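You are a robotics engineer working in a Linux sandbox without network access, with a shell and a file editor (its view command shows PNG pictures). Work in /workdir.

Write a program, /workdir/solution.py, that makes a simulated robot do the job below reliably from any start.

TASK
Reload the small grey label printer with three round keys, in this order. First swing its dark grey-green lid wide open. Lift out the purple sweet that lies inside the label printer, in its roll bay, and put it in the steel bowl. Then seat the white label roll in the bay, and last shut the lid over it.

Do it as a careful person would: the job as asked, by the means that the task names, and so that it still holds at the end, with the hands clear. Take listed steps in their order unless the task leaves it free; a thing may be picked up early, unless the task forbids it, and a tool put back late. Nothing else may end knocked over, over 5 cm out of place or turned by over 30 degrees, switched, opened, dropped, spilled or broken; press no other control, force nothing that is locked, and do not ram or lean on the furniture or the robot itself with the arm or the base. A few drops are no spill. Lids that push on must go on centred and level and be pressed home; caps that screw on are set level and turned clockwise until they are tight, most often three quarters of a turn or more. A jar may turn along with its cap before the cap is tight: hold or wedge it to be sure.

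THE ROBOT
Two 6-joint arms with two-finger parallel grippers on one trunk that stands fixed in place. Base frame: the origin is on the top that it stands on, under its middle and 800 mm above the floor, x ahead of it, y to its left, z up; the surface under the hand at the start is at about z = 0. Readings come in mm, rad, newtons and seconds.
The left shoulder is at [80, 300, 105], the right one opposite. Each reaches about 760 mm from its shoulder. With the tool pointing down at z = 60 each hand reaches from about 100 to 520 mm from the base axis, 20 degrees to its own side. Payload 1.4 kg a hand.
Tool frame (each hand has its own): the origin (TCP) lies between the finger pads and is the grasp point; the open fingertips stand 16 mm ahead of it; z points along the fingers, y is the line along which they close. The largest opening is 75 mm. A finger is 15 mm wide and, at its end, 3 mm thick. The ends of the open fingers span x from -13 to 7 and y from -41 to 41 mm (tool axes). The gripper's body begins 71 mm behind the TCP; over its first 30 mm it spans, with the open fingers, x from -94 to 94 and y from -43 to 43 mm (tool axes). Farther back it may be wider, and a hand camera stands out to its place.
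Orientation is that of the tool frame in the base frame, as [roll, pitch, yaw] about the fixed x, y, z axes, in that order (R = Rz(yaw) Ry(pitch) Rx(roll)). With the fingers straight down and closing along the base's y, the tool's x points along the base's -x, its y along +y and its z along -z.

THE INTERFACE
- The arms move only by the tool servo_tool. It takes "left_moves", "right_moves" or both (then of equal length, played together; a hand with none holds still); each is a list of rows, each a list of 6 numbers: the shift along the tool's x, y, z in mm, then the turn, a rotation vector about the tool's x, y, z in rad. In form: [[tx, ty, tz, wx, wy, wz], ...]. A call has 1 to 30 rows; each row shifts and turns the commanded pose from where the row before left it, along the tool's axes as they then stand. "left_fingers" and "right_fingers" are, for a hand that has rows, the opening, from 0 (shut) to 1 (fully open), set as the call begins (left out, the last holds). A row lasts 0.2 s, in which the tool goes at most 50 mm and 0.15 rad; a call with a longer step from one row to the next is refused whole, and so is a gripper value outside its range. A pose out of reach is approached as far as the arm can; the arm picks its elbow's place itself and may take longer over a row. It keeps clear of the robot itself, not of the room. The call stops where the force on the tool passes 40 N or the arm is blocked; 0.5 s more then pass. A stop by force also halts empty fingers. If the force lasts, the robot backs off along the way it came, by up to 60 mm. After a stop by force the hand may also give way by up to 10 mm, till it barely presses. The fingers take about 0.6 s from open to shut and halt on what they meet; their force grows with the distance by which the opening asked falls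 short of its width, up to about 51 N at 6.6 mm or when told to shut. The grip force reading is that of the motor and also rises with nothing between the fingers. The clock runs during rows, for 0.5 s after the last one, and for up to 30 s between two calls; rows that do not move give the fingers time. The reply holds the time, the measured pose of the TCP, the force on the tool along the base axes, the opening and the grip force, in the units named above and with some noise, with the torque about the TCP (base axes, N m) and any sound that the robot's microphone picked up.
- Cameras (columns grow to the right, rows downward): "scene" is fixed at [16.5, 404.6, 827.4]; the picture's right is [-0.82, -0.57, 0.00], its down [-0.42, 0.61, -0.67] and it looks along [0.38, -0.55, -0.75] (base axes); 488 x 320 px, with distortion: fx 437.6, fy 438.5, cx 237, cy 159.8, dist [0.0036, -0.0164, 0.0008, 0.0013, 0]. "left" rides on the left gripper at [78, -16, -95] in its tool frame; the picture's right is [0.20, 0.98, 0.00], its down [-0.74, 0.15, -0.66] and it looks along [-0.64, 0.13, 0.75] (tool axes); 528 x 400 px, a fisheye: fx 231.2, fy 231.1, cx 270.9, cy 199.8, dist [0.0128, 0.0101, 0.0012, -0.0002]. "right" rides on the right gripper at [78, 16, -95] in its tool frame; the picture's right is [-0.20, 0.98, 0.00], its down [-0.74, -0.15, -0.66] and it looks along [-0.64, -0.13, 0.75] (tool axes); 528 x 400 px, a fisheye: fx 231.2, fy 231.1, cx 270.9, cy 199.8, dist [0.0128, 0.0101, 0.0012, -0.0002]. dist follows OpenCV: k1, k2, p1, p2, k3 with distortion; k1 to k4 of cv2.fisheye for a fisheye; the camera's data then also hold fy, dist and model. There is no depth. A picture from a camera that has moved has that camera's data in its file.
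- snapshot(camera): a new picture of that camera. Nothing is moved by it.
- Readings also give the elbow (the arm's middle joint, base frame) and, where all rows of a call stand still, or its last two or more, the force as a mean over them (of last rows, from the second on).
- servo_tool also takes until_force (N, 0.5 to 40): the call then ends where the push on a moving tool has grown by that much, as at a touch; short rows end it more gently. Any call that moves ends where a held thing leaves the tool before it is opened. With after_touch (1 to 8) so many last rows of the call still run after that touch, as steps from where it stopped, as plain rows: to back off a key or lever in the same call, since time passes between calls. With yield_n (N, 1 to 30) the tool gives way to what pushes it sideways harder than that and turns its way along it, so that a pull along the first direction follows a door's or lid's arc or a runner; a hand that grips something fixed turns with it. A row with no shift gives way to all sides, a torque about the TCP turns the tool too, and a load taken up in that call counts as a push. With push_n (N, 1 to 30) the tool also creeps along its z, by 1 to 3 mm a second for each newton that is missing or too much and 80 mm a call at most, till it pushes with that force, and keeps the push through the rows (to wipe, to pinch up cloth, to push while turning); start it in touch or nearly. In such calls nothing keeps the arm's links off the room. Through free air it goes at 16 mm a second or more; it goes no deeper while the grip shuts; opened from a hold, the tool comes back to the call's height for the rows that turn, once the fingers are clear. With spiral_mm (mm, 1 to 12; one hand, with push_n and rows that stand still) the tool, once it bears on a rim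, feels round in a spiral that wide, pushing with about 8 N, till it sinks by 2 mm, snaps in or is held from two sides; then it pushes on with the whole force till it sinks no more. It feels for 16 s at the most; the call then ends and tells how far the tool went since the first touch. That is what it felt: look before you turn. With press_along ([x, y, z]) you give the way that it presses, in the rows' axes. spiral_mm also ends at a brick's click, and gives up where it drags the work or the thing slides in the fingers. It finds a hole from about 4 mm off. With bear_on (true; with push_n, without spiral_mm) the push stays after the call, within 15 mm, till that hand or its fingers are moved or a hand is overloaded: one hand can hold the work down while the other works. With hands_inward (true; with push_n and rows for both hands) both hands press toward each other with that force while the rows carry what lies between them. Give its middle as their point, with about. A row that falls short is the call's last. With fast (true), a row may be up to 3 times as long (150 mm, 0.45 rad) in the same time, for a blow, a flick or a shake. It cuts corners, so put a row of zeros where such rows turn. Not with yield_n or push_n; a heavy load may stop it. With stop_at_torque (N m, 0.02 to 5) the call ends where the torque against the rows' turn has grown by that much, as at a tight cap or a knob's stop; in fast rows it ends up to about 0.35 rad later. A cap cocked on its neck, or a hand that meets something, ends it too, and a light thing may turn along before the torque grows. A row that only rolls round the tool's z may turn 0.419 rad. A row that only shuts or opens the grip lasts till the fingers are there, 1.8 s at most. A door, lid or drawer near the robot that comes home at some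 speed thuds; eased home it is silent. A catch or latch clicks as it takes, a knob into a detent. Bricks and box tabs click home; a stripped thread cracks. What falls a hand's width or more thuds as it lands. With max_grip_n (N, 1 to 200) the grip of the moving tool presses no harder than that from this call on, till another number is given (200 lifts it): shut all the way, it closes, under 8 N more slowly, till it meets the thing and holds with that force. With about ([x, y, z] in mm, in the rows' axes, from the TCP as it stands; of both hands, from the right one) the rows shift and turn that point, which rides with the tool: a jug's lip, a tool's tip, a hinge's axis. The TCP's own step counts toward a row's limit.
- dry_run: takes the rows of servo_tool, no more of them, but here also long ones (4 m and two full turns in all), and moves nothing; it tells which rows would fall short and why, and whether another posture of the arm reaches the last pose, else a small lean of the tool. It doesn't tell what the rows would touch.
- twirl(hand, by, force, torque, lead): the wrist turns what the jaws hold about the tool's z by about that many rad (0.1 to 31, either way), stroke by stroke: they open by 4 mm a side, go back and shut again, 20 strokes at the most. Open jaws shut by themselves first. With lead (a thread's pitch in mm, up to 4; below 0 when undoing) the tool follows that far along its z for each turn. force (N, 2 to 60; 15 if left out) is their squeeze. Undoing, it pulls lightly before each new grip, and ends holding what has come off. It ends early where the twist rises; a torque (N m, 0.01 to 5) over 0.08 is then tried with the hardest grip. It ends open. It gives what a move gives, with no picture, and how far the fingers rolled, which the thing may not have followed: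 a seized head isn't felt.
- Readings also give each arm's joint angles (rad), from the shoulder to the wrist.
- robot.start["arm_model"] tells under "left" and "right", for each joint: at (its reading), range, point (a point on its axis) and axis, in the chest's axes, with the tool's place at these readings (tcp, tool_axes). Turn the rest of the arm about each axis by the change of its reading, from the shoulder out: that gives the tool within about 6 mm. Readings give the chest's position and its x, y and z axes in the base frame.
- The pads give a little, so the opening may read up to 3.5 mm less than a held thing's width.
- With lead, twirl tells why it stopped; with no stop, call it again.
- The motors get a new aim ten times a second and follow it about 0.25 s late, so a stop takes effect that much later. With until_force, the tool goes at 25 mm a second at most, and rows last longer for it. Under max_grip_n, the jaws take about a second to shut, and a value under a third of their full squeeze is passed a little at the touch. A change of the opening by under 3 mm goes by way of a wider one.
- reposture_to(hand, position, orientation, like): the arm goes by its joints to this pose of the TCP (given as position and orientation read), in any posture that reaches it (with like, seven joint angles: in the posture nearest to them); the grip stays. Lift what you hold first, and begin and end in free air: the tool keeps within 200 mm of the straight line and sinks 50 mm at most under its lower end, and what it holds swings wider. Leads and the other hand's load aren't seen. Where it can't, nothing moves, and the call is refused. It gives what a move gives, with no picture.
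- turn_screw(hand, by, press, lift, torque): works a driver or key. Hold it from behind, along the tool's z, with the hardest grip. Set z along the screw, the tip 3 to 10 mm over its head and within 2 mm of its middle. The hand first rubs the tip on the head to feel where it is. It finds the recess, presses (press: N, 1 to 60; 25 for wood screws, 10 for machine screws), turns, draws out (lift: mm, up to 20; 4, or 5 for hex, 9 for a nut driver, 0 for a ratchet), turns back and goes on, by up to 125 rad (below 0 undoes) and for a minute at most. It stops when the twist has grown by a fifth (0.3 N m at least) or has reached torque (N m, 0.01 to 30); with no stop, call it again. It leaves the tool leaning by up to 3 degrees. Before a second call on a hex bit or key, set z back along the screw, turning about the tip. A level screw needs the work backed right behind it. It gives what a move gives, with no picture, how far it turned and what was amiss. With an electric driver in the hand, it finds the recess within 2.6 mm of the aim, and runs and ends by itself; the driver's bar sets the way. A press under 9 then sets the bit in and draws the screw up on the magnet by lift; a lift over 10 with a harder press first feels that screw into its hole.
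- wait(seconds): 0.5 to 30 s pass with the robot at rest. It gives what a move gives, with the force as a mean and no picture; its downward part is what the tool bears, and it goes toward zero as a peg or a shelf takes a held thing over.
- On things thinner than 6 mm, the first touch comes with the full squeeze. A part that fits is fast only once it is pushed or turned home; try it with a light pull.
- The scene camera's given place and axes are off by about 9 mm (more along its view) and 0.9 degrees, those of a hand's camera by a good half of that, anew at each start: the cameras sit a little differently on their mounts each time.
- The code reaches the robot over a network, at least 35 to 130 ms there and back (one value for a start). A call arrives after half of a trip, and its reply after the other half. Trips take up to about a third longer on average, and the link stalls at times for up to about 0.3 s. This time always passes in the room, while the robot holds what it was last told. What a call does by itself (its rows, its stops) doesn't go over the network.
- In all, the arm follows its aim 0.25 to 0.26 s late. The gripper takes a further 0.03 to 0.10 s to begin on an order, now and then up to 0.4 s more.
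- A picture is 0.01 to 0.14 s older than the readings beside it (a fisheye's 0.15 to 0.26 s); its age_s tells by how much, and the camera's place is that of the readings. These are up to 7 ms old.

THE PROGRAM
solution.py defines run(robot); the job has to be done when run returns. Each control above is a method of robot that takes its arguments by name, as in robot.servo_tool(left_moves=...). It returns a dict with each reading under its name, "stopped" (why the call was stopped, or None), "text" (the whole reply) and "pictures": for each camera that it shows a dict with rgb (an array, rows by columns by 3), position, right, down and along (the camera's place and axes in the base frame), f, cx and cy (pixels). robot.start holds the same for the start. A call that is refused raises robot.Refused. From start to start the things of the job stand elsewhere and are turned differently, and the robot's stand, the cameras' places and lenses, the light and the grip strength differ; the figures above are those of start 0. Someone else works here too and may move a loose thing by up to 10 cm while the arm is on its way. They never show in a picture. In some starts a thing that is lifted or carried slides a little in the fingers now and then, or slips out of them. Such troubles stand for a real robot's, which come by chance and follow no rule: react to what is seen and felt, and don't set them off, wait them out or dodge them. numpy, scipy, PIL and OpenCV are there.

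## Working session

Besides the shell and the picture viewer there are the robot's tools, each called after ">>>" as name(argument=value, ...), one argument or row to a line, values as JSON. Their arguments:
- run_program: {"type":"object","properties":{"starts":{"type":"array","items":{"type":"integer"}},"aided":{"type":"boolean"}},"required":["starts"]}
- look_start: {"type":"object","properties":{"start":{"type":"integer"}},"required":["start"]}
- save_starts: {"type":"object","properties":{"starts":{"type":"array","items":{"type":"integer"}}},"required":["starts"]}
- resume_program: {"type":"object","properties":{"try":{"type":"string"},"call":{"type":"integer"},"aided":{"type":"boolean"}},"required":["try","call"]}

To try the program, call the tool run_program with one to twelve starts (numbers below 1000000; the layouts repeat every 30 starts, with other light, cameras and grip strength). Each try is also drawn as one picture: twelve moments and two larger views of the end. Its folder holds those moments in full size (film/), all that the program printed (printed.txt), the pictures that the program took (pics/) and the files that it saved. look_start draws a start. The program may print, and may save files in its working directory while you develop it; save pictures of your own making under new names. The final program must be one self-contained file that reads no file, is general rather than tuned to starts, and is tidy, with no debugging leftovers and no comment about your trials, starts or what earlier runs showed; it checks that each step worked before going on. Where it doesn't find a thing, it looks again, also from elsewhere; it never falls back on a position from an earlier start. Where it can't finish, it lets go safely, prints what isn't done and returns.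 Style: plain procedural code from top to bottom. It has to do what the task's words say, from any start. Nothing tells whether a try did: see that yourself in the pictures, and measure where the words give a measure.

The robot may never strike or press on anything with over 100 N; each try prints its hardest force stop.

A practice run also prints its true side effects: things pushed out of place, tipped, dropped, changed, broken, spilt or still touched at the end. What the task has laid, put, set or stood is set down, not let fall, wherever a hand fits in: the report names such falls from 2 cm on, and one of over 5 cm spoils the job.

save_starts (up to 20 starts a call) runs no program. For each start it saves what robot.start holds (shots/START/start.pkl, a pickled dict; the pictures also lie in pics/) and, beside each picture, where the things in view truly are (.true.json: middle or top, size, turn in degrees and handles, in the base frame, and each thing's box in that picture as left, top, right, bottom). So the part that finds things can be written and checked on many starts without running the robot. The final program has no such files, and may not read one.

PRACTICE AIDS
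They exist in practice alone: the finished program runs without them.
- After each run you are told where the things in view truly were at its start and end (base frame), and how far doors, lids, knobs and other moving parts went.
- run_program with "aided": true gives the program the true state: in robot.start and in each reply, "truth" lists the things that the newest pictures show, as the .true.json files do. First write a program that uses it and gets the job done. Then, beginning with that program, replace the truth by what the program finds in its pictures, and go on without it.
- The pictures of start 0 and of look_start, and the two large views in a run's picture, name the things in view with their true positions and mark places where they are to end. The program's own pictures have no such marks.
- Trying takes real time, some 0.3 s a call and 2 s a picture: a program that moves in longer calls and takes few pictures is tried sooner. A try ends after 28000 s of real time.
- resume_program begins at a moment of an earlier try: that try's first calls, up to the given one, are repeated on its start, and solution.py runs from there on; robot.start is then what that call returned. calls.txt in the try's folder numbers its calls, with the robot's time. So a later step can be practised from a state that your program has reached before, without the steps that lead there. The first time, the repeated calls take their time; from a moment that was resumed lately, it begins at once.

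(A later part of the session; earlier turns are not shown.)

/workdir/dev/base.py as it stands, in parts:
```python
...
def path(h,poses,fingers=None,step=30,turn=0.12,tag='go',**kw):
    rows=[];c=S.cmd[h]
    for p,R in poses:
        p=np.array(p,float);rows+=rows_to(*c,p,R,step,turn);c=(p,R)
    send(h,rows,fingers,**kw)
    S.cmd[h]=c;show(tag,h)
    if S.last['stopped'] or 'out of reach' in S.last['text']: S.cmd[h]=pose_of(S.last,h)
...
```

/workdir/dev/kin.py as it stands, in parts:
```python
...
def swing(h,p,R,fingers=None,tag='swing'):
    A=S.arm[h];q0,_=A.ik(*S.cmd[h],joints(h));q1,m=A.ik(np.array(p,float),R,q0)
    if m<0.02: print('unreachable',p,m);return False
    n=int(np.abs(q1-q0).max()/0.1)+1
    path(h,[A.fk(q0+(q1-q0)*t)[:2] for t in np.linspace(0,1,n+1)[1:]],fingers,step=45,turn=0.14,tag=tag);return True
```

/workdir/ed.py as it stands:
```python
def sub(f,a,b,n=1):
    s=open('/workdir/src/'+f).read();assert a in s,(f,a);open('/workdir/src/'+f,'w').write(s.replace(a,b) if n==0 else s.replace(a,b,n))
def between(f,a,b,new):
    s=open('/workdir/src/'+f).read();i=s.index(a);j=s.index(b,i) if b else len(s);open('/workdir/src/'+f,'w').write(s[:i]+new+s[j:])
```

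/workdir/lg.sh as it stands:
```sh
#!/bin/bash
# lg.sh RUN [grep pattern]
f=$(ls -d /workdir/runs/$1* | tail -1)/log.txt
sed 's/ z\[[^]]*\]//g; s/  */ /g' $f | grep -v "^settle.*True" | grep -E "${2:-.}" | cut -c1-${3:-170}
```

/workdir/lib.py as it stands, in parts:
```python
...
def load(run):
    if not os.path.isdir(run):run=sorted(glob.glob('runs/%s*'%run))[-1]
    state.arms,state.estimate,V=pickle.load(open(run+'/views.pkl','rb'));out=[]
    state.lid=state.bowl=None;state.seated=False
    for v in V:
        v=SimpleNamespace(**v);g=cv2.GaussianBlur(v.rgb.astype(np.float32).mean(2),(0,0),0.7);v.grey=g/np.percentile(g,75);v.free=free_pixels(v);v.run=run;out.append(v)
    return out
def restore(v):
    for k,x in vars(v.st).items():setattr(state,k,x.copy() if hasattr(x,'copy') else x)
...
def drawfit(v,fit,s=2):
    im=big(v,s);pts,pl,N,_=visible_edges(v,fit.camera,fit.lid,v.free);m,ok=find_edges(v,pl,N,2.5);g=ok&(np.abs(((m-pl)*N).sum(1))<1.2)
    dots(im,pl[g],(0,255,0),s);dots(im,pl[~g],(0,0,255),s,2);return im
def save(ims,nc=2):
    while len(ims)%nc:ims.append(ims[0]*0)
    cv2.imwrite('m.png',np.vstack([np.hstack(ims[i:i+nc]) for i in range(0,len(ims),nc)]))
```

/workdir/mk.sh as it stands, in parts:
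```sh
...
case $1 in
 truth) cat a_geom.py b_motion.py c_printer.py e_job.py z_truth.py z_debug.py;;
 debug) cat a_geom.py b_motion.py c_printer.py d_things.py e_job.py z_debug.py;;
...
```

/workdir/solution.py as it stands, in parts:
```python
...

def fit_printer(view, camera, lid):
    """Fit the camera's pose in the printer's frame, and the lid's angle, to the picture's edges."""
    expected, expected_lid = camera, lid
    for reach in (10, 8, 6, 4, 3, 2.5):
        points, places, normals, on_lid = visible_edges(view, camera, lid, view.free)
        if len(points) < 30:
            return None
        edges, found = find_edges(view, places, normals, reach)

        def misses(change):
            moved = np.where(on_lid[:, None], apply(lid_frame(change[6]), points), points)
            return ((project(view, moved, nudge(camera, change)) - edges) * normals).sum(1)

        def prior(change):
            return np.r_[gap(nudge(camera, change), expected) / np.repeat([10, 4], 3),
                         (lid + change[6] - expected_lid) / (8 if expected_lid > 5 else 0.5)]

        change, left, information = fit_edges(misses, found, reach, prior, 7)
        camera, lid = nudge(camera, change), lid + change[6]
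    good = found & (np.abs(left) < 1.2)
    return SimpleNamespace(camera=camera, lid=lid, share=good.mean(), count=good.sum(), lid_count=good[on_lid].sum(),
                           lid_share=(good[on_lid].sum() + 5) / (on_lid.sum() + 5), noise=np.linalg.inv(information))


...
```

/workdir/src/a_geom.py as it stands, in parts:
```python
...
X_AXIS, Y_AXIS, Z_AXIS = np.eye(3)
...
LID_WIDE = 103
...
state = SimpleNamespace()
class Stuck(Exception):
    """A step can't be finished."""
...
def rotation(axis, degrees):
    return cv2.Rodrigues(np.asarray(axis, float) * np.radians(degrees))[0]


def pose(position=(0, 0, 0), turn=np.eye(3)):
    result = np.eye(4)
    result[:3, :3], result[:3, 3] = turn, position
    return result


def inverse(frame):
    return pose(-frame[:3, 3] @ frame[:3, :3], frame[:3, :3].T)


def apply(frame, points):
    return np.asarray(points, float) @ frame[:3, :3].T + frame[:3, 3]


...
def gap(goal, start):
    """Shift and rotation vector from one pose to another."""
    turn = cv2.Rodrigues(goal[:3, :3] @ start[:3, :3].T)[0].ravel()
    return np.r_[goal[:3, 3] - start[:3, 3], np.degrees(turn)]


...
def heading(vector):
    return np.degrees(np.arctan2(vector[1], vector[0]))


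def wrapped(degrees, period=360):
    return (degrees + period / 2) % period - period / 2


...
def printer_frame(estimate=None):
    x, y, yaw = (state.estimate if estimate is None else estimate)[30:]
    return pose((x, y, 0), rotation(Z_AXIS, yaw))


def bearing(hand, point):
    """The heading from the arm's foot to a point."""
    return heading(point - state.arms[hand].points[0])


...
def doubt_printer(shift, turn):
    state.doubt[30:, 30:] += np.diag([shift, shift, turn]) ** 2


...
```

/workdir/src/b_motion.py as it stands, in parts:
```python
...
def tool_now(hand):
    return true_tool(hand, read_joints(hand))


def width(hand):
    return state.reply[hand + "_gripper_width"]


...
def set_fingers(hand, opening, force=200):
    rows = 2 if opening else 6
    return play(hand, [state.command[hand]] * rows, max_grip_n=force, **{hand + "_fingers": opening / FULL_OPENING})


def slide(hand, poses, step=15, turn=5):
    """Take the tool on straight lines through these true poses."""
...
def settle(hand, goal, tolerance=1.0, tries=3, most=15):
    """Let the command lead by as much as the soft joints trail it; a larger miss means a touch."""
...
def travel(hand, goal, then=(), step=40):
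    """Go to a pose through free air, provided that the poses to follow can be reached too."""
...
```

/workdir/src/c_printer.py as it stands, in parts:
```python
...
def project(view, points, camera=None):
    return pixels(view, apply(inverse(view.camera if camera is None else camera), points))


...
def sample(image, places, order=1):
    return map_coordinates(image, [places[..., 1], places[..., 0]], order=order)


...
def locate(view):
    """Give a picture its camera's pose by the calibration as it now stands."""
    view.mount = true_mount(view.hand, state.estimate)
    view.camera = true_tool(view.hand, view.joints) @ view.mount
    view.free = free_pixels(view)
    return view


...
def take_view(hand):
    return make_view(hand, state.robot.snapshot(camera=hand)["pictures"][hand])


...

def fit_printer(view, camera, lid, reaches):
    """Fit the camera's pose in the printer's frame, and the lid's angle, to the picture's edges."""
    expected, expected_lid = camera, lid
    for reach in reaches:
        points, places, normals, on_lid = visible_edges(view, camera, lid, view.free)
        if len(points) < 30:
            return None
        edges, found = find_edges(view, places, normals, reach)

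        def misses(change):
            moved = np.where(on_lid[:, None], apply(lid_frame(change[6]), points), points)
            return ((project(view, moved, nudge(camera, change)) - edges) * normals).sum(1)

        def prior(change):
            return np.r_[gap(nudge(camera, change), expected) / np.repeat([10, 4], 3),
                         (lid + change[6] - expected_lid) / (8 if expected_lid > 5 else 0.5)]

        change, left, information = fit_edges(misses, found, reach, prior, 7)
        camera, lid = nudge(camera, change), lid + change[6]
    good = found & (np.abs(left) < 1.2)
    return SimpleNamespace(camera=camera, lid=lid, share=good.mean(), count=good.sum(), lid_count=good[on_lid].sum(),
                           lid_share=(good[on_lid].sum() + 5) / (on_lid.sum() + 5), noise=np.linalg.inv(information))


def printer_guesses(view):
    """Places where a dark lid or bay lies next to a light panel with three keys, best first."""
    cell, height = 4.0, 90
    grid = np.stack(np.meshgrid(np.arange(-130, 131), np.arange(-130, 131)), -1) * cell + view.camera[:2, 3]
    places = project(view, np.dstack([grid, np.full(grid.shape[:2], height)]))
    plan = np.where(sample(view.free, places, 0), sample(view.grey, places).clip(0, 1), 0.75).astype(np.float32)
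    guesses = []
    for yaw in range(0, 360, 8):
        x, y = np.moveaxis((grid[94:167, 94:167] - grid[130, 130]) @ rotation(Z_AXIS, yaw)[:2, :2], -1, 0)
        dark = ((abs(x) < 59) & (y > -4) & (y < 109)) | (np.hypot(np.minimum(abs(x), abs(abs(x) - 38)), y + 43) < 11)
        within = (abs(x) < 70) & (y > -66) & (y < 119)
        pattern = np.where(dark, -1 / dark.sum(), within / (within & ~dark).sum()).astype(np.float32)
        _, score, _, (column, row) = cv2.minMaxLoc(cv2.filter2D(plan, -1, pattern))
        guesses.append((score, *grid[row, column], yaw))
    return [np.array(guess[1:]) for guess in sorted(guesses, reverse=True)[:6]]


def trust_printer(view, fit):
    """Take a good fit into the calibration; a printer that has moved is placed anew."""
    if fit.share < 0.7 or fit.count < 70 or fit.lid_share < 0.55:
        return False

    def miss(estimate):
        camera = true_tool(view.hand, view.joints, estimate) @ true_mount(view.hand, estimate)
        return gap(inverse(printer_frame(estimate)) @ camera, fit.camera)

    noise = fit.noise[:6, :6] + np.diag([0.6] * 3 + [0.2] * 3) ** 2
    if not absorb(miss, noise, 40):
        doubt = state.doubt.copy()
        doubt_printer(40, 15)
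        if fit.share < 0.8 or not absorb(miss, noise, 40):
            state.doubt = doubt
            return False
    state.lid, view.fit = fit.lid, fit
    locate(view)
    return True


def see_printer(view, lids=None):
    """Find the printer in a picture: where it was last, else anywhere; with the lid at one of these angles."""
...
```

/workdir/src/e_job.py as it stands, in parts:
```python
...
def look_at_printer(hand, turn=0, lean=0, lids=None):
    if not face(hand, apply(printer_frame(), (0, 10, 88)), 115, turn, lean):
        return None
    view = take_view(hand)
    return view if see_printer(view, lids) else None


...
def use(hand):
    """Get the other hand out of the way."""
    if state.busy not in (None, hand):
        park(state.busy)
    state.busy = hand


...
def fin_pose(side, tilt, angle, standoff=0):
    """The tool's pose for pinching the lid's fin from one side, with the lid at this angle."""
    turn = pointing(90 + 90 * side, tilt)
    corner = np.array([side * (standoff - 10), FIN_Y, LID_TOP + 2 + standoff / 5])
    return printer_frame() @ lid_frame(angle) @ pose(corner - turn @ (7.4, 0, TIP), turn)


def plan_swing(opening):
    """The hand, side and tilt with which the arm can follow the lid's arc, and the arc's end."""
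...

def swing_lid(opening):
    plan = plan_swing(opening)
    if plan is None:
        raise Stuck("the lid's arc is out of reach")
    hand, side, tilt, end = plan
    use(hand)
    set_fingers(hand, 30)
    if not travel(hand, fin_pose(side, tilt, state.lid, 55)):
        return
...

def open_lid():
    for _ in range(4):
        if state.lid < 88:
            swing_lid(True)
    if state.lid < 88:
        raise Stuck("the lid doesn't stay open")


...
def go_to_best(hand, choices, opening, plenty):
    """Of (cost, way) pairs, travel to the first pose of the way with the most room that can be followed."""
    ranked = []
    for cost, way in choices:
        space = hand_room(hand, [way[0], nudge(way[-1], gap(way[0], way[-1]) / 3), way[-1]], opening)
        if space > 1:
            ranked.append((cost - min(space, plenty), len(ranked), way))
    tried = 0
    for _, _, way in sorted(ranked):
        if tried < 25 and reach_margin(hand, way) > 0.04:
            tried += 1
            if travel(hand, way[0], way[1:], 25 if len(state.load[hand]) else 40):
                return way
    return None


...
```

View /workdir/start0/pics/000_scene.png

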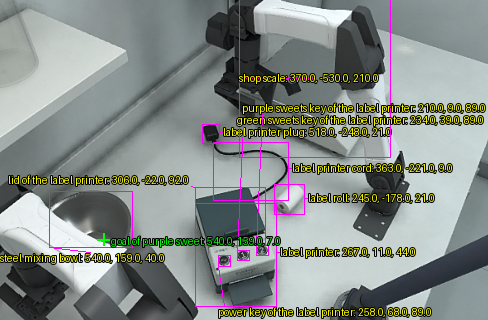

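```bash
cd /workdir && ls runs && python3 - <<'E'
import json
d=json.load(open('shots/0/pics/000_scene.true.json')) if __import__('os').path.exists('shots/0/pics/000_scene.true.json') else None
print(json.dumps(d)[:3000])
E
ls shots/0 shots/0/pics; ./lg.sh 011_start20 'view|see_pr|find_|pick|plan' 150 | head -80
```

```text
003_start0
004_start0
005_start0
006_start0
007_start0
007_start1
007_start16
007_start2
008_start0
009_start0
010_start0
011_start11
011_start16
011_start20
011_start6
{"time_s": 0.0, "things": [{"name": "lid of the label printer", "centre": [306.0, -22.0, 92.0], "handles": [[268.0, 10.0, 105.0]], "moves": "turns", "axis": [0.64, 0.77, 0.0], "pivot": [352.0, -60.0, 89.0], "now": -0.0, "shut_open": [0.0, 105.0], "box": [195, 187, 265, 245]}, {"name": "steel mixing bowl", "centre": [540.0, 159.0, 40.0], "size": [190.0, 187.0, 80.0], "yaw": 66.0, "tilt": 0, "foot_top_z": [0.0, 80.0], "box": [49, 191, 132, 247]}, {"name": "label roll", "centre": [245.0, -178.0, 21.0], "size": [60.0, 43.0, 43.0], "yaw": 84.0, "tilt": 0, "foot_top_z": [0.0, 43.0], "box": [274, 184, 304, 214]}, {"name": "purple tub lid", "centre": [370.0, 430.0, 64.0], "size": [116.0, 116.0, 10.0], "yaw": -90.0, "tilt": 0, "foot_top_z": [60.0, 69.0]}, {"name": "label printer cord", "centre": [363.0, -221.0, 9.0], "corners": [[494.0, -228.0, 28.0], [335.0, -85.0, 20.0], [295.0, -251.0, 3.0], [352.0, -297.0, 5.0]], "top_z": 28.0, "box": [213, 142, 288, 200]}, {"name": "label printer plug", "centre": [518.0, -248.0, 21.0], "size": [36.0, 40.0, 43.0], "yaw": -129.0, "tilt": 8, "foot_top_z": [-3.0, 45.0], "box": [202, 124, 219, 143]}, {"name": "tub with the purple lid", "centre": [370.0, 430.0, 33.0], "size": [108.0, 108.0, 65.0], "yaw": -90.0, "tilt": 0, "foot_top_z": [0.0, 65.0]}, {"name": "green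 tub lid", "centre": [230.0, 430.0, 64.0], "size": [116.0, 116.0, 10.0], "yaw": -90.0, "tilt": 0, "foot_top_z": [60.0, 69.0]}, {"name": "tub with the green lid", "centre": [230.0, 430.0, 33.0], "size": [108.0, 108.0, 65.0], "yaw": -90.0, "tilt": 0, "foot_top_z": [0.0, 65.0]}, {"name": "shop scale", "centre": [370.0, -530.0, 210.0], "size": [320.0, 360.0, 420.0], "yaw": -90.0, "tilt": 0, "foot_top_z": [0.0, 420.0], "box": [239, -6, 390, 157]}, {"name": "power key of the label printer", "centre": [258.0, 68.0, 89.0], "handles": [[258.0, 68.0, 90.0]], "moves": "slides", "axis": [0.0, 0.0, -1.0], "now": -0.0, "shut_open": [0.0, 2.0], "box": [218, 255, 230, 266]}, {"name": "green sweets key of the label printer", "centre": [234.0, 39.0, 89.0], "handles": [[234.0, 39.0, 90.0]], "moves": "slides", "axis": [0.0, 0.0, -1.0], "now": -0.0, "shut_open": [0.0, 2.0], "box": [237, 250, 249, 260]}, {"name": "sweet scoop", "centre": [300.0, 565.0, 21.0], "size": [219.0, 75.0, 41.0], "yaw": 2.0, "tilt": 0, "foot_top_z": [0.0, 41.0], "handles": [[365.0, 569.0, 25.0]]}, {"name": "label printer", "centre": [267.0, 11.0, 44.0], "size": [124.0, 223.0, 88.0], "yaw": -130.0, "tilt": 0, "foot_top_z": [0.0, 88.0], "box": [195, 203, 276, 306]}, {"name": "purple sweets key of the label printer", "centre": [210.0, 9.0, 89.0], "handles": [[210.0, 9.0, 90.0]], "moves": "slides", "axis": [0.0, 0.0, -1.0], "now": -0.0, "shut_open": [0.0, 2.0], "box": [256, 245, 268, 255]}, {"name": "tongs", "centre": [326.0, 690.0, 15.0], "size": [269.0, 45.0, 30.0], "yaw": 0.0, "tilt": 0, "foot_top_z": [0.0, 30.0], "handles": [[294.0, 675.0, 15.0]]}]}
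shots/0:
pics
start.pkl

shots/0/pics:
000_left.json
000_left.png
000_left.true.json
000_right.json
000_right.png
000_right.true.json
000_scene.json
000_scene.png
000_scene.true.json
 view 0 left ['run', 'survey', 'find_printer'] t 7.4 lid true -0.0
see_printer -> True 0.99 n145 lid 0.1 (1.00 n66) [273.7 6.3 231.4] (1.1s)
 view 1 left ['run', 'survey', 'calibrate'] t 10.2 lid true -0.0
see_printer -> True 0.99 n159 lid 0.2 (0.99 n78) [273.1 8.3 230.5] 
 view 2 left ['run', 'survey', 'calibrate'] t 14.0 lid true -0.0
see_printer -> True 0.86 n161 lid -0.3 (0.81 n53) [271.5 8.1 230.6] 
 view 3 left ['run', 'survey', 'calibrate'] t 20.0 lid true -0.0
see_printer -> True 0.98 n174 lid 0.1 (1.00 n56) [271.6 7.4 230.6] 
 view 4 left ['survey', 'locate_bowl', 'search'] t 24.3 lid true -0.0
find_bowl -> [442.7 198.1 0. ] 
 view 5 right ['run', 'survey', 'calibrate'] t 29.0 lid true -0.0
see_printer -> True 0.98 n222 lid 0.1 (1.00 n80) [269.2 9.8 230.1] 
 view 6 right ['run', 'survey', 'calibrate'] t 32.8 lid true -0.0
see_printer -> True 0.93 n223 lid 0.1 (1.00 n72) [268.4 11. 230. ] 
 view 7 right ['run', 'survey', 'calibrate'] t 38.8 lid true -0.0
see_printer -> True 0.92 n179 lid 0.2 (0.97 n86) [266.6 10.5 229.6] 
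plan_swing -> ('right', 1, 75, 103) (1.6s)
 view 8 right ['run', 'open_lid', 'swing_lid'] t 47.8 lid true -0.0
see_printer -> False (2.8s)
 view 9 right ['open_lid', 'swing_lid', 'look_at_printer'] t 55.6 lid true -0.0
see_printer -> True 0.98 n222 lid 0.1 (1.00 n80) [266.7 10.5 229.6] 
plan_swing -> ('right', 1, 75, 103) (1.5s)
 view 10 right ['run', 'open_lid', 'swing_lid'] t 63.6 lid true -0.0
see_printer -> True 0.76 n125 lid -0.6 (0.97 n25) [268.2 9.6 230.1] 
 view 11 right ['run', 'open_lid', 'swing_lid'] t 80.2 lid true 103.0
see_printer -> True 0.82 n143 lid 103.5 (0.79 n67) [265.7 10.6 230.3] 
 view 12 left ['move_sweet', 'locate_sweet', 'search'] t 91.7 lid true 103.0
find_sweet -> middle=[303.9 -20.3 49. ] yaw=0.0 
 view 13 left ['run', 'move_sweet', 'pick_up'] t 96.4 lid true 103.0
see_printer -> True 0.91 n145 lid 102.8 (0.88 n61) [267. 8.8 229.8] 
find_sweet -> middle=[304.9 -22.3 49. ] yaw=0.0 
pick_up -> P[-1.3 0. 12. ] (1.8s)
 view 14 left ['run', 'move_sweet', 'put_in_bowl'] t 111.8 lid true 103.2
find_bowl -> [440.6 197.2 0. ] 
 view 15 left ['run', 'run', 'move_sweet'] t 118.9 lid true 103.2
find_sweet -> middle=[440.6 196.2 10. ] yaw=-17.0 
 view 16 right ['seat_roll', 'locate_roll', 'search'] t 123.2 lid true 103.2
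find_roll -> middle=[ 227.8 -321. 21. ] yaw=102.0 
 view 17 right ['run', 'seat_roll', 'pick_up'] t 130.8 lid true 103.2
find_roll -> middle=[ 227.8 -321. 21. ] yaw=102.0 
pick_up -> P[0.2 0. 5.8] 
 view 18 right ['run', 'seat_roll', 'put_in_bay'] t 149.2 lid true 103.2
see_printer -> True 0.77 n145 lid 102.4 (0.88 n46) [267.6 10.5 229.9] 
 view 19 right ['run', 'run', 'seat_roll'] t 158.1 lid true 103.2
find_roll -> middle=[306.6 -21.6 61. ] yaw=-130.0 
plan_swing -> ('right', 1, 75, 0) 
 view 20 right ['run', 'shut_lid', 'swing_lid'] t 171.3 lid true 103.2
see_printer -> True 0.89 n140 lid 103.5 (0.87 n74) [267.2 11.1 229.7] 
 view 21 right ['run', 'shut_lid', 'swing_lid'] t 192.0 lid true -0.0
see_printer -> True 0.81 n134 lid -0.6 (0.94 n25) [266.5 7.9 229.9] 
```

```bash
cd /workdir && cat > t7.py <<'E'
exec(open('ed.py').read())
sub('c_printer.py','def fit_printer(view, camera, lid, reaches):','def fit_printer(view, camera, lid):')
sub('c_printer.py','for reach in reaches:','for reach in (10, 8, 6, 4, 3, 2.5):')
E
python3 t7.py; cat > t7.py <<'E'
exec(open('lib.py').read())
ims=[]
for run,idx in (('011_start16',None),('011_start20',[8,10]),('011_start11',None)):
    V=load(run)
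    S=[v for v in V if v.by[-1]=='swing_lid'] if idx is None else [V[i] for i in idx]
    for v in S[:1 if idx is None else 2]:
        restore(v);locate(v)
        cam=inverse(printer_frame())@v.camera
        f=fit_printer(v,cam,state.lid)
        print(run,v.n,f.share,f.count,gap(f.camera,cam),np.sqrt(np.diag(f.noise)))
        ims.append(drawfit(v,SimpleNamespace(camera=cam,lid=state.lid),2)[100:560,150:950]);ims.append(drawfit(v,f,2)[100:560,150:950])
save(ims[:4]+ims[6:])
E
python3 t7.py
```

```text
011_start16 10 0.6060606060606061 100 [-12.2  -4.2  -2.4  -0.3   0.4  -5. ] [0.6 1.6 1.  0.1 0.5 0.4 0.1]
011_start20 8 0.5371428571428571 94 [ -8.6 -15.4   2.9  -0.2  -2.8  -6.4] [0.7 1.2 0.8 0.1 0.4 0.4 0.1]
011_start20 10 0.49700598802395207 83 [ -8.8 -13.7  -5.8  -0.5   1.6  -5.8] [0.8 1.3 0.9 0.1 0.4 0.5 0.1]
011_start11 8 0.8641975308641975 140 [-1.5 -0.9 -4.1  1.   0.6 -0.1] [0.6 1.4 0.7 0.1 0.3 0.4 0.1]
```

View /workdir/m.png

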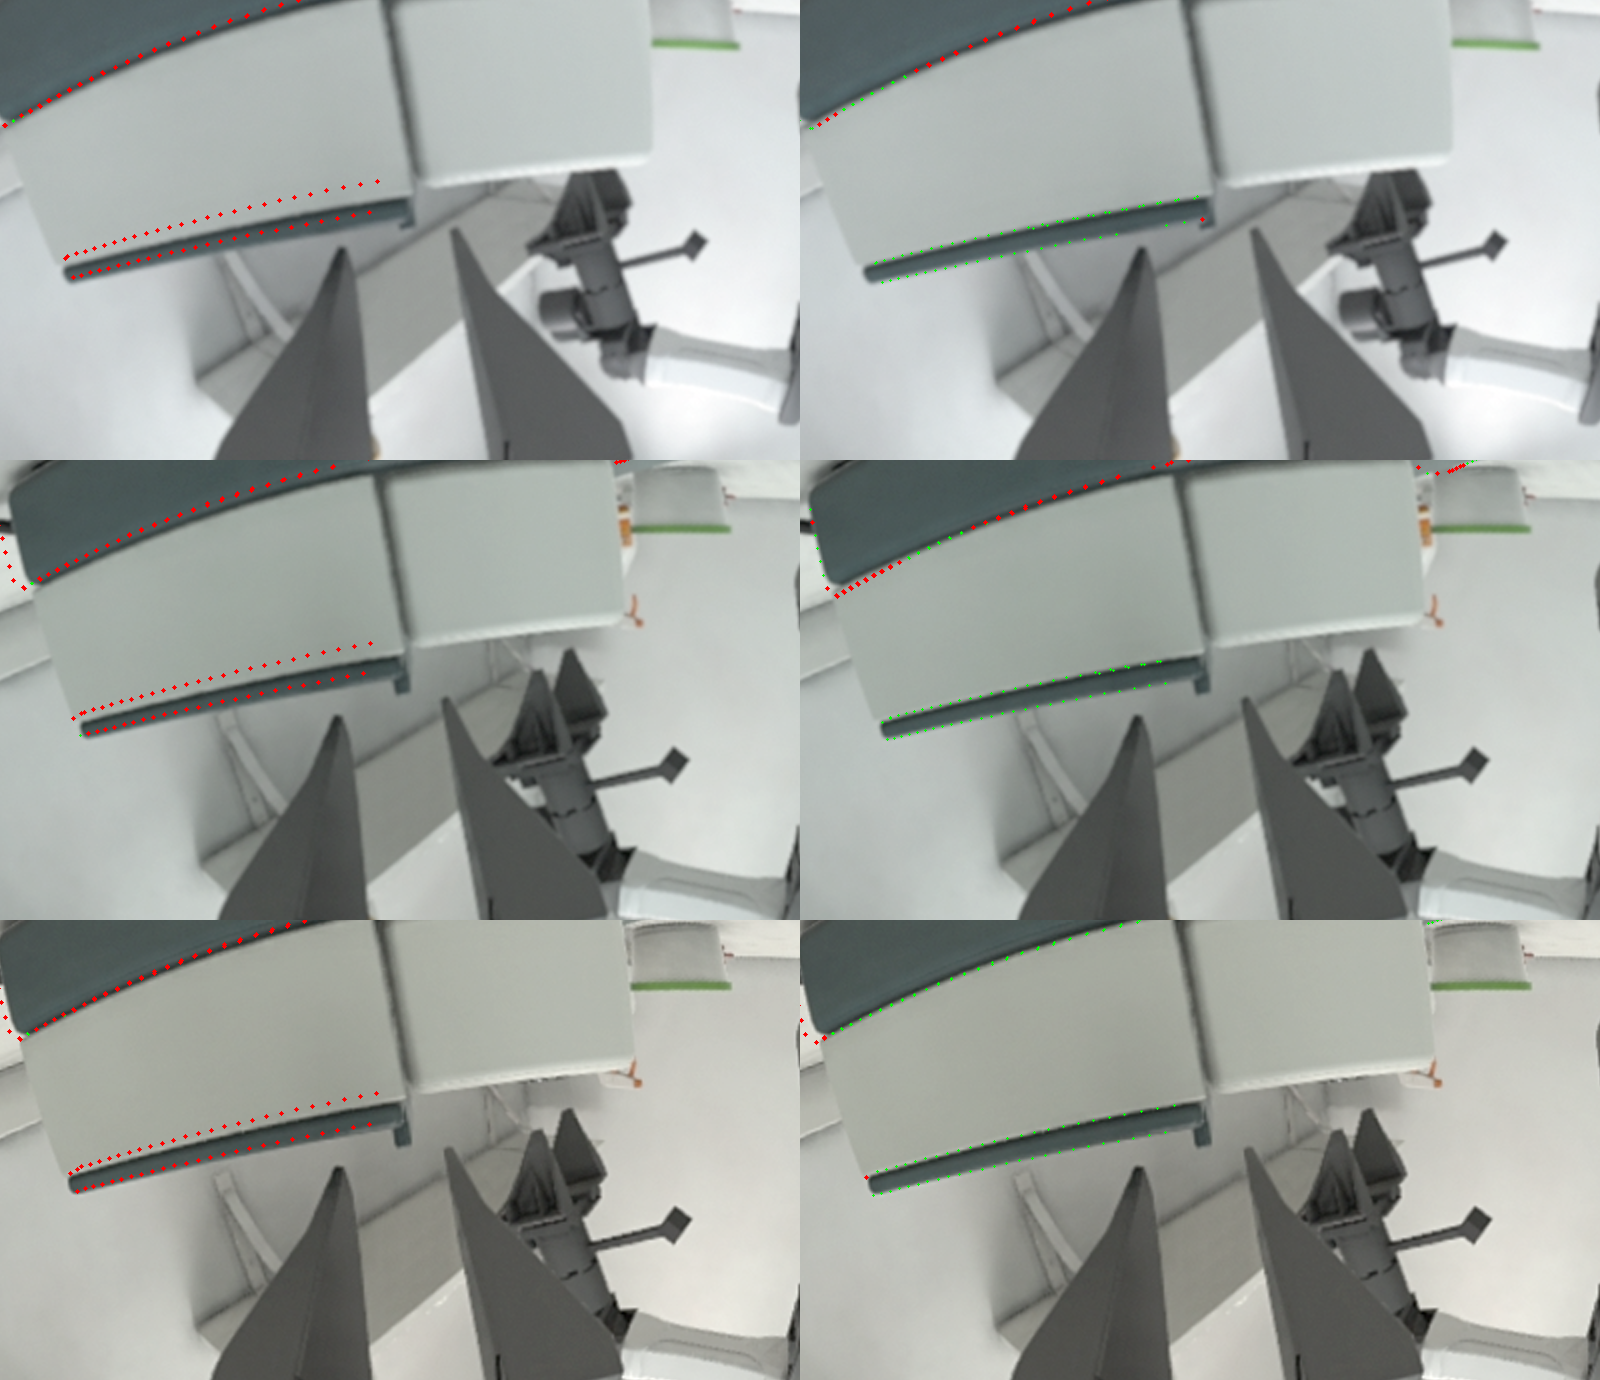

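```bash
cd /workdir && cat > t7.py <<'E'
exec(open('lib.py').read())
def guesses(view,mode):
    cell, height = 4.0, 90
    grid = np.stack(np.meshgrid(np.arange(-130, 131), np.arange(-130, 131)), -1) * cell + view.camera[:2, 3]
    places = project(view, np.dstack([grid, np.full(grid.shape[:2], height)]))
    plan = np.where(sample(view.free, places, 0), sample(view.grey, places).clip(0, 1), 0.75).astype(np.float32)
    G = []
    for yaw in range(0, 360, 8):
        x, y = np.moveaxis((grid[94:167, 94:167] - grid[130, 130]) @ rotation(Z_AXIS, yaw)[:2, :2], -1, 0)
        lid=((abs(x) < 59) & (y > -4) & (y < 109));keys=(np.hypot(np.minimum(abs(x), abs(abs(x) - 38)), y + 43) < 11)
        panel=(abs(x)<59)&(y>-64)&(y<-8)&~keys
        within = (abs(x) < 70) & (y > -66) & (y < 119)
        if mode==0:
            dark=lid|keys
            resp=cv2.filter2D(plan,-1,np.where(dark, -1 / dark.sum(), within / (within & ~dark).sum()).astype(np.float32))
        elif mode==1:
            m=lambda k:cv2.filter2D(plan,-1,(k/k.sum()).astype(np.float32))
            resp=m(within&~lid&~keys)-m(lid)+0.7*(m(panel)-m(keys))
        elif mode==2:
            m=lambda k:cv2.filter2D(plan,-1,(k/k.sum()).astype(np.float32))
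            resp=0.5*m(within&~lid&~keys)-m(lid)+m(panel)-0.5*m(keys)
        _, score, _, (column, row) = cv2.minMaxLoc(resp)
        G.append((score, *grid[row, column], yaw))
    G=np.array(G);s=G[:,0]
    pk=(s>=np.roll(s,1))&(s>=np.roll(s,-1))
    return G[pk][np.argsort(-s[pk])]
for run in ['009_start0','011_start16','011_start20','011_start11','011_start6']:
    V=load(run);T=state.estimate[30:].copy()
    for v in V[:9]:
        if v.by[-1] not in('find_printer','calibrate'):continue
        state.estimate=np.zeros(33);locate(v);out=[]
        for mode in range(3):
            G=guesses(v,mode);ok=[i for i,g in enumerate(G) if np.linalg.norm(g[1:3]-T[:2])<50 and abs(wrapped(g[3]-T[2]))<18]
            out.append((ok[:1],(G[ok[0]][1:]-T).round().tolist() if ok else None))
        print(run,v.n,v.hand,out)
E
python3 t7.py
```

```text
009_start0 0 left [([0], [-3.0, -13.0, 2.0]), ([0], [-3.0, -13.0, 2.0]), ([0], [-3.0, -13.0, 2.0])]
009_start0 1 left [([0], [-4.0, -12.0, 2.0]), ([0], [-4.0, -12.0, 2.0]), ([0], [-4.0, -12.0, 2.0])]
009_start0 2 left [([0], [-4.0, -14.0, 2.0]), ([0], [-4.0, -18.0, 2.0]), ([0], [-4.0, -18.0, 2.0])]
009_start0 3 left [([1], [-9.0, -3.0, 2.0]), ([0], [-9.0, -7.0, 2.0]), ([0], [-9.0, -3.0, 10.0])]
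009_start0 5 right [([2], [0.0, 13.0, 2.0]), ([0], [4.0, 17.0, 2.0]), ([0], [4.0, 17.0, 2.0])]
009_start0 6 right [([0], [2.0, 14.0, -6.0]), ([0], [6.0, 14.0, -6.0]), ([0], [6.0, 14.0, -6.0])]
009_start0 7 right [([], None), ([4], [4.0, 7.0, -6.0]), ([], None)]
011_start16 0 left [([3], [-6.0, 43.0, 2.0]), ([0], [-2.0, 39.0, 2.0]), ([0], [-2.0, 43.0, 2.0])]
011_start16 1 left [([5], [-4.0, 37.0, 2.0]), ([8], [-8.0, 33.0, 2.0]), ([10], [-4.0, 33.0, 2.0])]
011_start16 2 left [([1], [9.0, 47.0, 2.0]), ([0], [13.0, 43.0, 2.0]), ([0], [13.0, 43.0, 2.0])]
011_start16 3 left [([0], [3.0, 33.0, 2.0]), ([0], [3.0, 33.0, 2.0]), ([0], [3.0, 33.0, 2.0])]
011_start16 4 left [([], None), ([], None), ([], None)]
011_start16 5 left [([0], [29.0, 33.0, 2.0]), ([0], [25.0, 25.0, -6.0]), ([0], [25.0, 25.0, -6.0])]
011_start16 7 right [([0], [2.0, 11.0, 2.0]), ([0], [2.0, 7.0, 2.0]), ([0], [2.0, 7.0, 2.0])]
011_start16 8 right [([0], [-8.0, 9.0, 2.0]), ([0], [-8.0, 9.0, 2.0]), ([0], [-8.0, 9.0, 2.0])]
011_start20 0 left [([0], [-14.0, 0.0, 2.0]), ([0], [-10.0, 0.0, 2.0]), ([0], [-10.0, 0.0, 2.0])]
011_start20 1 left [([0], [-14.0, 1.0, 2.0]), ([0], [-14.0, 1.0, 2.0]), ([0], [-14.0, 1.0, 2.0])]
011_start20 2 left [([0], [-6.0, 4.0, 2.0]), ([0], [-10.0, -0.0, 2.0]), ([0], [-10.0, -0.0, 2.0])]
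011_start20 3 left [([1], [-29.0, 5.0, 2.0]), ([0], [-29.0, 1.0, 2.0]), ([0], [-29.0, 1.0, 2.0])]
011_start20 5 right [([1], [0.0, -11.0, 2.0]), ([0], [4.0, -11.0, 2.0]), ([0], [4.0, -7.0, 2.0])]
011_start20 6 right [([0], [10.0, -12.0, 2.0]), ([0], [10.0, -12.0, 2.0]), ([0], [10.0, -12.0, 2.0])]
011_start20 7 right [([1], [-26.0, 22.0, 2.0]), ([3], [-2.0, 6.0, -6.0]), ([4], [-30.0, 38.0, -6.0])]
011_start11 0 left [([1], [-6.0, 8.0, 3.0]), ([0], [-6.0, 8.0, 3.0]), ([0], [-6.0, 8.0, 3.0])]
011_start11 1 left [([0], [-6.0, 9.0, 3.0]), ([0], [-6.0, 9.0, 3.0]), ([0], [-6.0, 9.0, 3.0])]
011_start11 2 left [([0], [-7.0, 3.0, 11.0]), ([0], [-7.0, -1.0, 3.0]), ([0], [-7.0, -1.0, 3.0])]
011_start11 3 left [([0], [-6.0, 9.0, 3.0]), ([0], [-6.0, 9.0, 3.0]), ([0], [-6.0, 9.0, 3.0])]
011_start11 5 right [([1], [7.0, 10.0, 3.0]), ([0], [3.0, 6.0, 3.0]), ([0], [3.0, 6.0, 3.0])]
011_start11 6 right [([0], [4.0, 12.0, 3.0]), ([0], [4.0, 12.0, 3.0]), ([0], [4.0, 12.0, 3.0])]
011_start11 7 right [([], None), ([4], [8.0, -4.0, 3.0]), ([], None)]
011_start6 0 left [([0], [5.0, -19.0, 3.0]), ([0], [9.0, -19.0, 3.0]), ([0], [9.0, -19.0, 3.0])]
011_start6 1 left [([0], [8.0, -19.0, 3.0]), ([0], [8.0, -19.0, 3.0]), ([0], [8.0, -19.0, 3.0])]
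011_start6 2 left [([0], [3.0, -8.0, 3.0]), ([0], [7.0, -4.0, 3.0]), ([0], [7.0, -4.0, 3.0])]
011_start6 3 left [([0], [3.0, -12.0, 11.0]), ([0], [3.0, -16.0, 3.0]), ([0], [3.0, -16.0, 3.0])]
011_start6 5 right [([3], [7.0, 11.0, -5.0]), ([0], [7.0, 11.0, -5.0]), ([0], [7.0, 11.0, -5.0])]
011_start6 6 right [([0], [8.0, 6.0, -5.0]), ([0], [12.0, 6.0, -5.0]), ([0], [12.0, 6.0, -5.0])]
011_start6 7 right [([], None), ([4], [11.0, 10.0, -5.0]), ([], None)]
```

```bash
cd /workdir && ./lg.sh 011_start11 . 200 | sed -n '/find_roll/,/roll_in_hand/p' | head -30
```

```text
find_roll -> middle=[ 136.2 -191.2 21. ] yaw=-64.0 
set_fingers right 62 -> True t107.8 e[ 1.5 -0.3 0.8 0.2 -0.1 -0.2] F[1. 1. 1.] w61.8/0 
travel right P[ 139.1 -197.2 97.2] [1 P[ 136.5 -191.7 27.5]] 40 -> True t111.4 e[ 2.4 -0.3 1. 0.3 -0.4 -0.3] F[0. 0. 1.] w61.8/0 
go_to_best -> [2 P[ 136.5 -191.7 27.5]] 
 view 15 right ['run', 'seat_roll', 'pick_up'] t 111.4 lid true 103.0
find_roll -> middle=[ 136.2 -191.2 21. ] yaw=-64.0 
slide right [2 P[ 137.5 -193.9 55.4]] -> True t112.9 e[ 1. -1. 1.2 0. -0.2 0.2] F[ 0. -1. 1.] w61.8/0 
slide right [1 P[ 137.5 -193.9 55.4]] -> True t113.7 e[-0. 0. -0. -0.2 -0.2 0.3] F[ 1. -1. 1.] w61.8/0 
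slide right [1 P[ 136.5 -191.7 27.5]] 8 -> False t115.1 e[0. 0. 0. 0. 0. 0.] F[ 0. -1. 2.] w61.8/0 ["right hand out of reach, approached as far as the arm can: row 4 (row 4: the arm would meet the rob
set_fingers right 62 -> True t116.1 e[ 0. -0.1 0. -0.1 0.1 0. ] F[ 1. -0. 1.] w61.8/0 
slide right [1 P[ 139.1 -197.2 97.2]] -> True t117.7 e[ 0.1 -0.7 -2.4 0.2 -0. -0.5] F[-2. -0. -3.] w61.8/0 
pick_up -> None 
set_fingers right 75 -> True t118.9 e[ 0.3 0.3 -1.3 0. 0.1 -0.3] F[1. 1. 1.] w74.8/0 
travel right P[ 106.8 -233.2 141. ] -> False t118.9 e[ 0.3 0.3 -1.3 0. 0.1 -0.3] F[1. 1. 1.] w74.8/0 
travel right P[ 93.2 -252.6 129.9] -> False t118.9 e[ 0.3 0.3 -1.3 0. 0.1 -0.3] F[1. 1. 1.] w74.8/0 
travel right P[ 121.3 -212.5 147.7] -> True t122.3 e[ 0.5 0. -1.1 0.3 0.3 0.1] F[-0. 1. -2.] w74.8/0 
 view 16 right ['seat_roll', 'locate_roll', 'search'] t 122.3 lid true 103.0
find_roll -> middle=[ 136.2 -191.2 21. ] yaw=-64.0 
set_fingers right 62 -> True t123.7 e[ 0.4 0.1 -1.2 0.3 0.4 0.1] F[-0. 1. -1.] w62.0/0 
travel right P[ 139.1 -197.2 97.2] [1 P[ 136.5 -191.7 27.5]] 40 -> False t123.7 e[ 0.4 0.1 -1.2 0.3 0.4 0.1] F[-0. 1. -1.] w62.0/0 
travel right P[ 136.2 -191.2 97.5] [1 P[ 136.2 -191.2 27.5]] 40 -> False t123.7 e[ 0.4 0.1 -1.2 0.3 0.4 0.1] F[-0. 1. -1.] w62.0/0 
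travel right P[ 151. -191.4 96.1] [1 P[ 137.5 -191.2 27.4]] 40 -> True t127.9 e[ 0.1 -0.9 -0.9 -0.1 0.1 -0.5] F[1. 1. 2.] w62.0/0 
go_to_best -> [2 P[ 137.5 -191.2 27.4]] 
 view 17 right ['run', 'seat_roll', 'pick_up'] t 127.9 lid true 103.0
find_roll -> middle=[ 136.2 -191.2 21. ] yaw=-64.0 
slide right [2 P[ 142.9 -191.3 54.8]] -> True t129.4 e[ 0.7 -2.1 -0.4 0.1 -0.1 0. ] F[ 1. -2. 0.] w62.0/0 
slide right [1 P[ 142.9 -191.3 54.8]] -> True t130.2 e[ 0.1 -0.7 -0.3 -0.1 0.1 0.1] F[ 1. -1. 0.] w62.0/0 
slide right [1 P[ 137.5 -191.2 27.4]] 8 -> True t131.6 e[ 0.1 1.4 -0.1 0. -0.1 0.2] F[ 1. -0. 1.] w62.0/0 
slide right [1 P[ 137.5 -191.2 27.4]] -> True t132.4 e[-0.6 -0.2 -0.7 -0. 0.2 -0.2] F[ 1. 2. -0.] w62.0/0 
set_fingers right 0 25 -> True t135.2 e[-1.3 -0. -1. -0.1 0.3 -0.3] F[ 0. -0. -0.] w42.4/26 
```

```bash
cd /workdir && cat > t7.py <<'E'
exec(open('ed.py').read())
between('c_printer.py','    guesses = []\n    for yaw in range(0, 360, 8)','def trust_printer','''    scores, guesses = [], []
    for yaw in range(0, 360, 8):
        x, y = np.moveaxis((grid[94:167, 94:167] - grid[130, 130]) @ rotation(Z_AXIS, yaw)[:2, :2], -1, 0)
        lid = (abs(x) < 59) & (y > -4) & (y < 109)
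        keys = np.hypot(np.minimum(abs(x), abs(abs(x) - 38)), y + 43) < 11
        panel = (abs(x) < 59) & (y > -64) & (y < -8) & ~keys
        around = (abs(x) < 70) & (y > -66) & (y < 119) & ~lid & ~keys
        pattern = around / around.sum() - lid / lid.sum() + 0.7 * (panel / panel.sum() - keys / keys.sum())
        _, score, _, (column, row) = cv2.minMaxLoc(cv2.filter2D(plan, -1, pattern.astype(np.float32)))
        scores.append(score)
        guesses.append((*grid[row, column], yaw))
    peaks = np.flatnonzero((scores >= np.roll(scores, 1)) & (scores >= np.roll(scores, -1)))
    return [guesses[k] for k in sorted(peaks, key=lambda k: -scores[k])[:5]]


''')
between('e_job.py','def swing_lid(opening):','def open_lid','''def check_lid(hand):
    """Find the printer and its lid's angle anew; from beside its fin a shut lid shows only its edge."""
    lids = [state.lid, 0] if state.lid > 5 else [0]
    doubt_printer(2, 1)
    return state.lid > 45 and see_printer(take_view(hand), lids) or look_at_printer(hand, lids=lids) is not None


def reach_fin(opening):
    """Bring a hand beside the fin, and return the plan for the swing."""
    for _ in range(5):
        plan = plan_swing(opening)
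        if plan is None:
            raise Stuck("the lid's arc is out of reach")
        hand, side, tilt, _ = plan
        use(hand)
        set_fingers(hand, 30)
        standoff = fin_pose(side, tilt, state.lid, 55)
        if state.lid > 45:
            travel(hand, standoff)
        if check_lid(hand) and np.abs(gap(fin_pose(side, tilt, state.lid, 55), standoff)).max() < 10:
            if np.abs(gap(tool_now(hand), standoff)).max() < 10 or travel(hand, standoff):
                return plan
    raise Stuck("the lid's fin can't be reached")


def swing_lid(opening):
    hand, side, tilt, end = reach_fin(opening)
    start = state.lid
    near, grip = fin_pose(side, tilt, start, 25), fin_pose(side, tilt, start)
    if slide(hand, [fin_pose(side, tilt, start, 55), near]) and settle(hand, near) and slide(hand, [grip], 8):
        settle(hand, grip, 1.5, 1, 4)
        set_fingers(hand, 0, 30)
        if 2.5 < width(hand) < 9:
            eased = (1 - np.cos(np.linspace(0, np.pi, 28)[1:])) / 2
            arcs = [start + (max(end, 9) - start) * eased] + ([] if opening else [np.linspace(9, 0.5, 24)])
            for arc in arcs:
                slide(hand, [fin_pose(side, tilt, angle) for angle in arc], turn=8)
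            held = inverse(printer_frame()) @ tool_now(hand)
            state.lid = max(0, -heading(held[1:3, 1] * -side))
        set_fingers(hand, 30)
    slide(hand, [fin_pose(side, tilt, state.lid, 55)])
    if not check_lid(hand) and look_at_printer(hand, 20, lids=[0, LID_WIDE]) is None:
        raise Stuck("the lid can't be made out")


''')
sub('e_job.py','''            if travel(hand, way[0], way[1:], 25 if len(state.load[hand]) else 40):''',
'''            inward = pose(rotation(Z_AXIS, bearing(hand, way[-1][:3, 3])) @ (-7, 0, -3)) @ way[-1]
            if travel(hand, way[0], [*way[1:], inward], 25 if len(state.load[hand]) else 40):''')
E
python3 t7.py; cat > t7.py <<'E'
exec(open('lib.py').read())
ims=[]
for run in ['010_start0','011_start20','011_start11','011_start6']:
    V=load(run)
    for v in V:
        if v.by[-2:] in(['move_sweet','pick_up'],['locate_sweet','search']):
            p=project(v,apply(printer_frame(),(0,50,49)));x,y=p.astype(int)
            c=cv2.getRectSubPix(v.rgb[:,:,::-1].copy(),(130,110),(float(p[0]),float(p[1])))
            ims.append(cv2.resize(((c/255.)**.7*255).astype(np.uint8),None,fx=3,fy=3,interpolation=cv2.INTER_CUBIC))
save(ims,4)
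E
python3 t7.py
```

```text
(no output)
```

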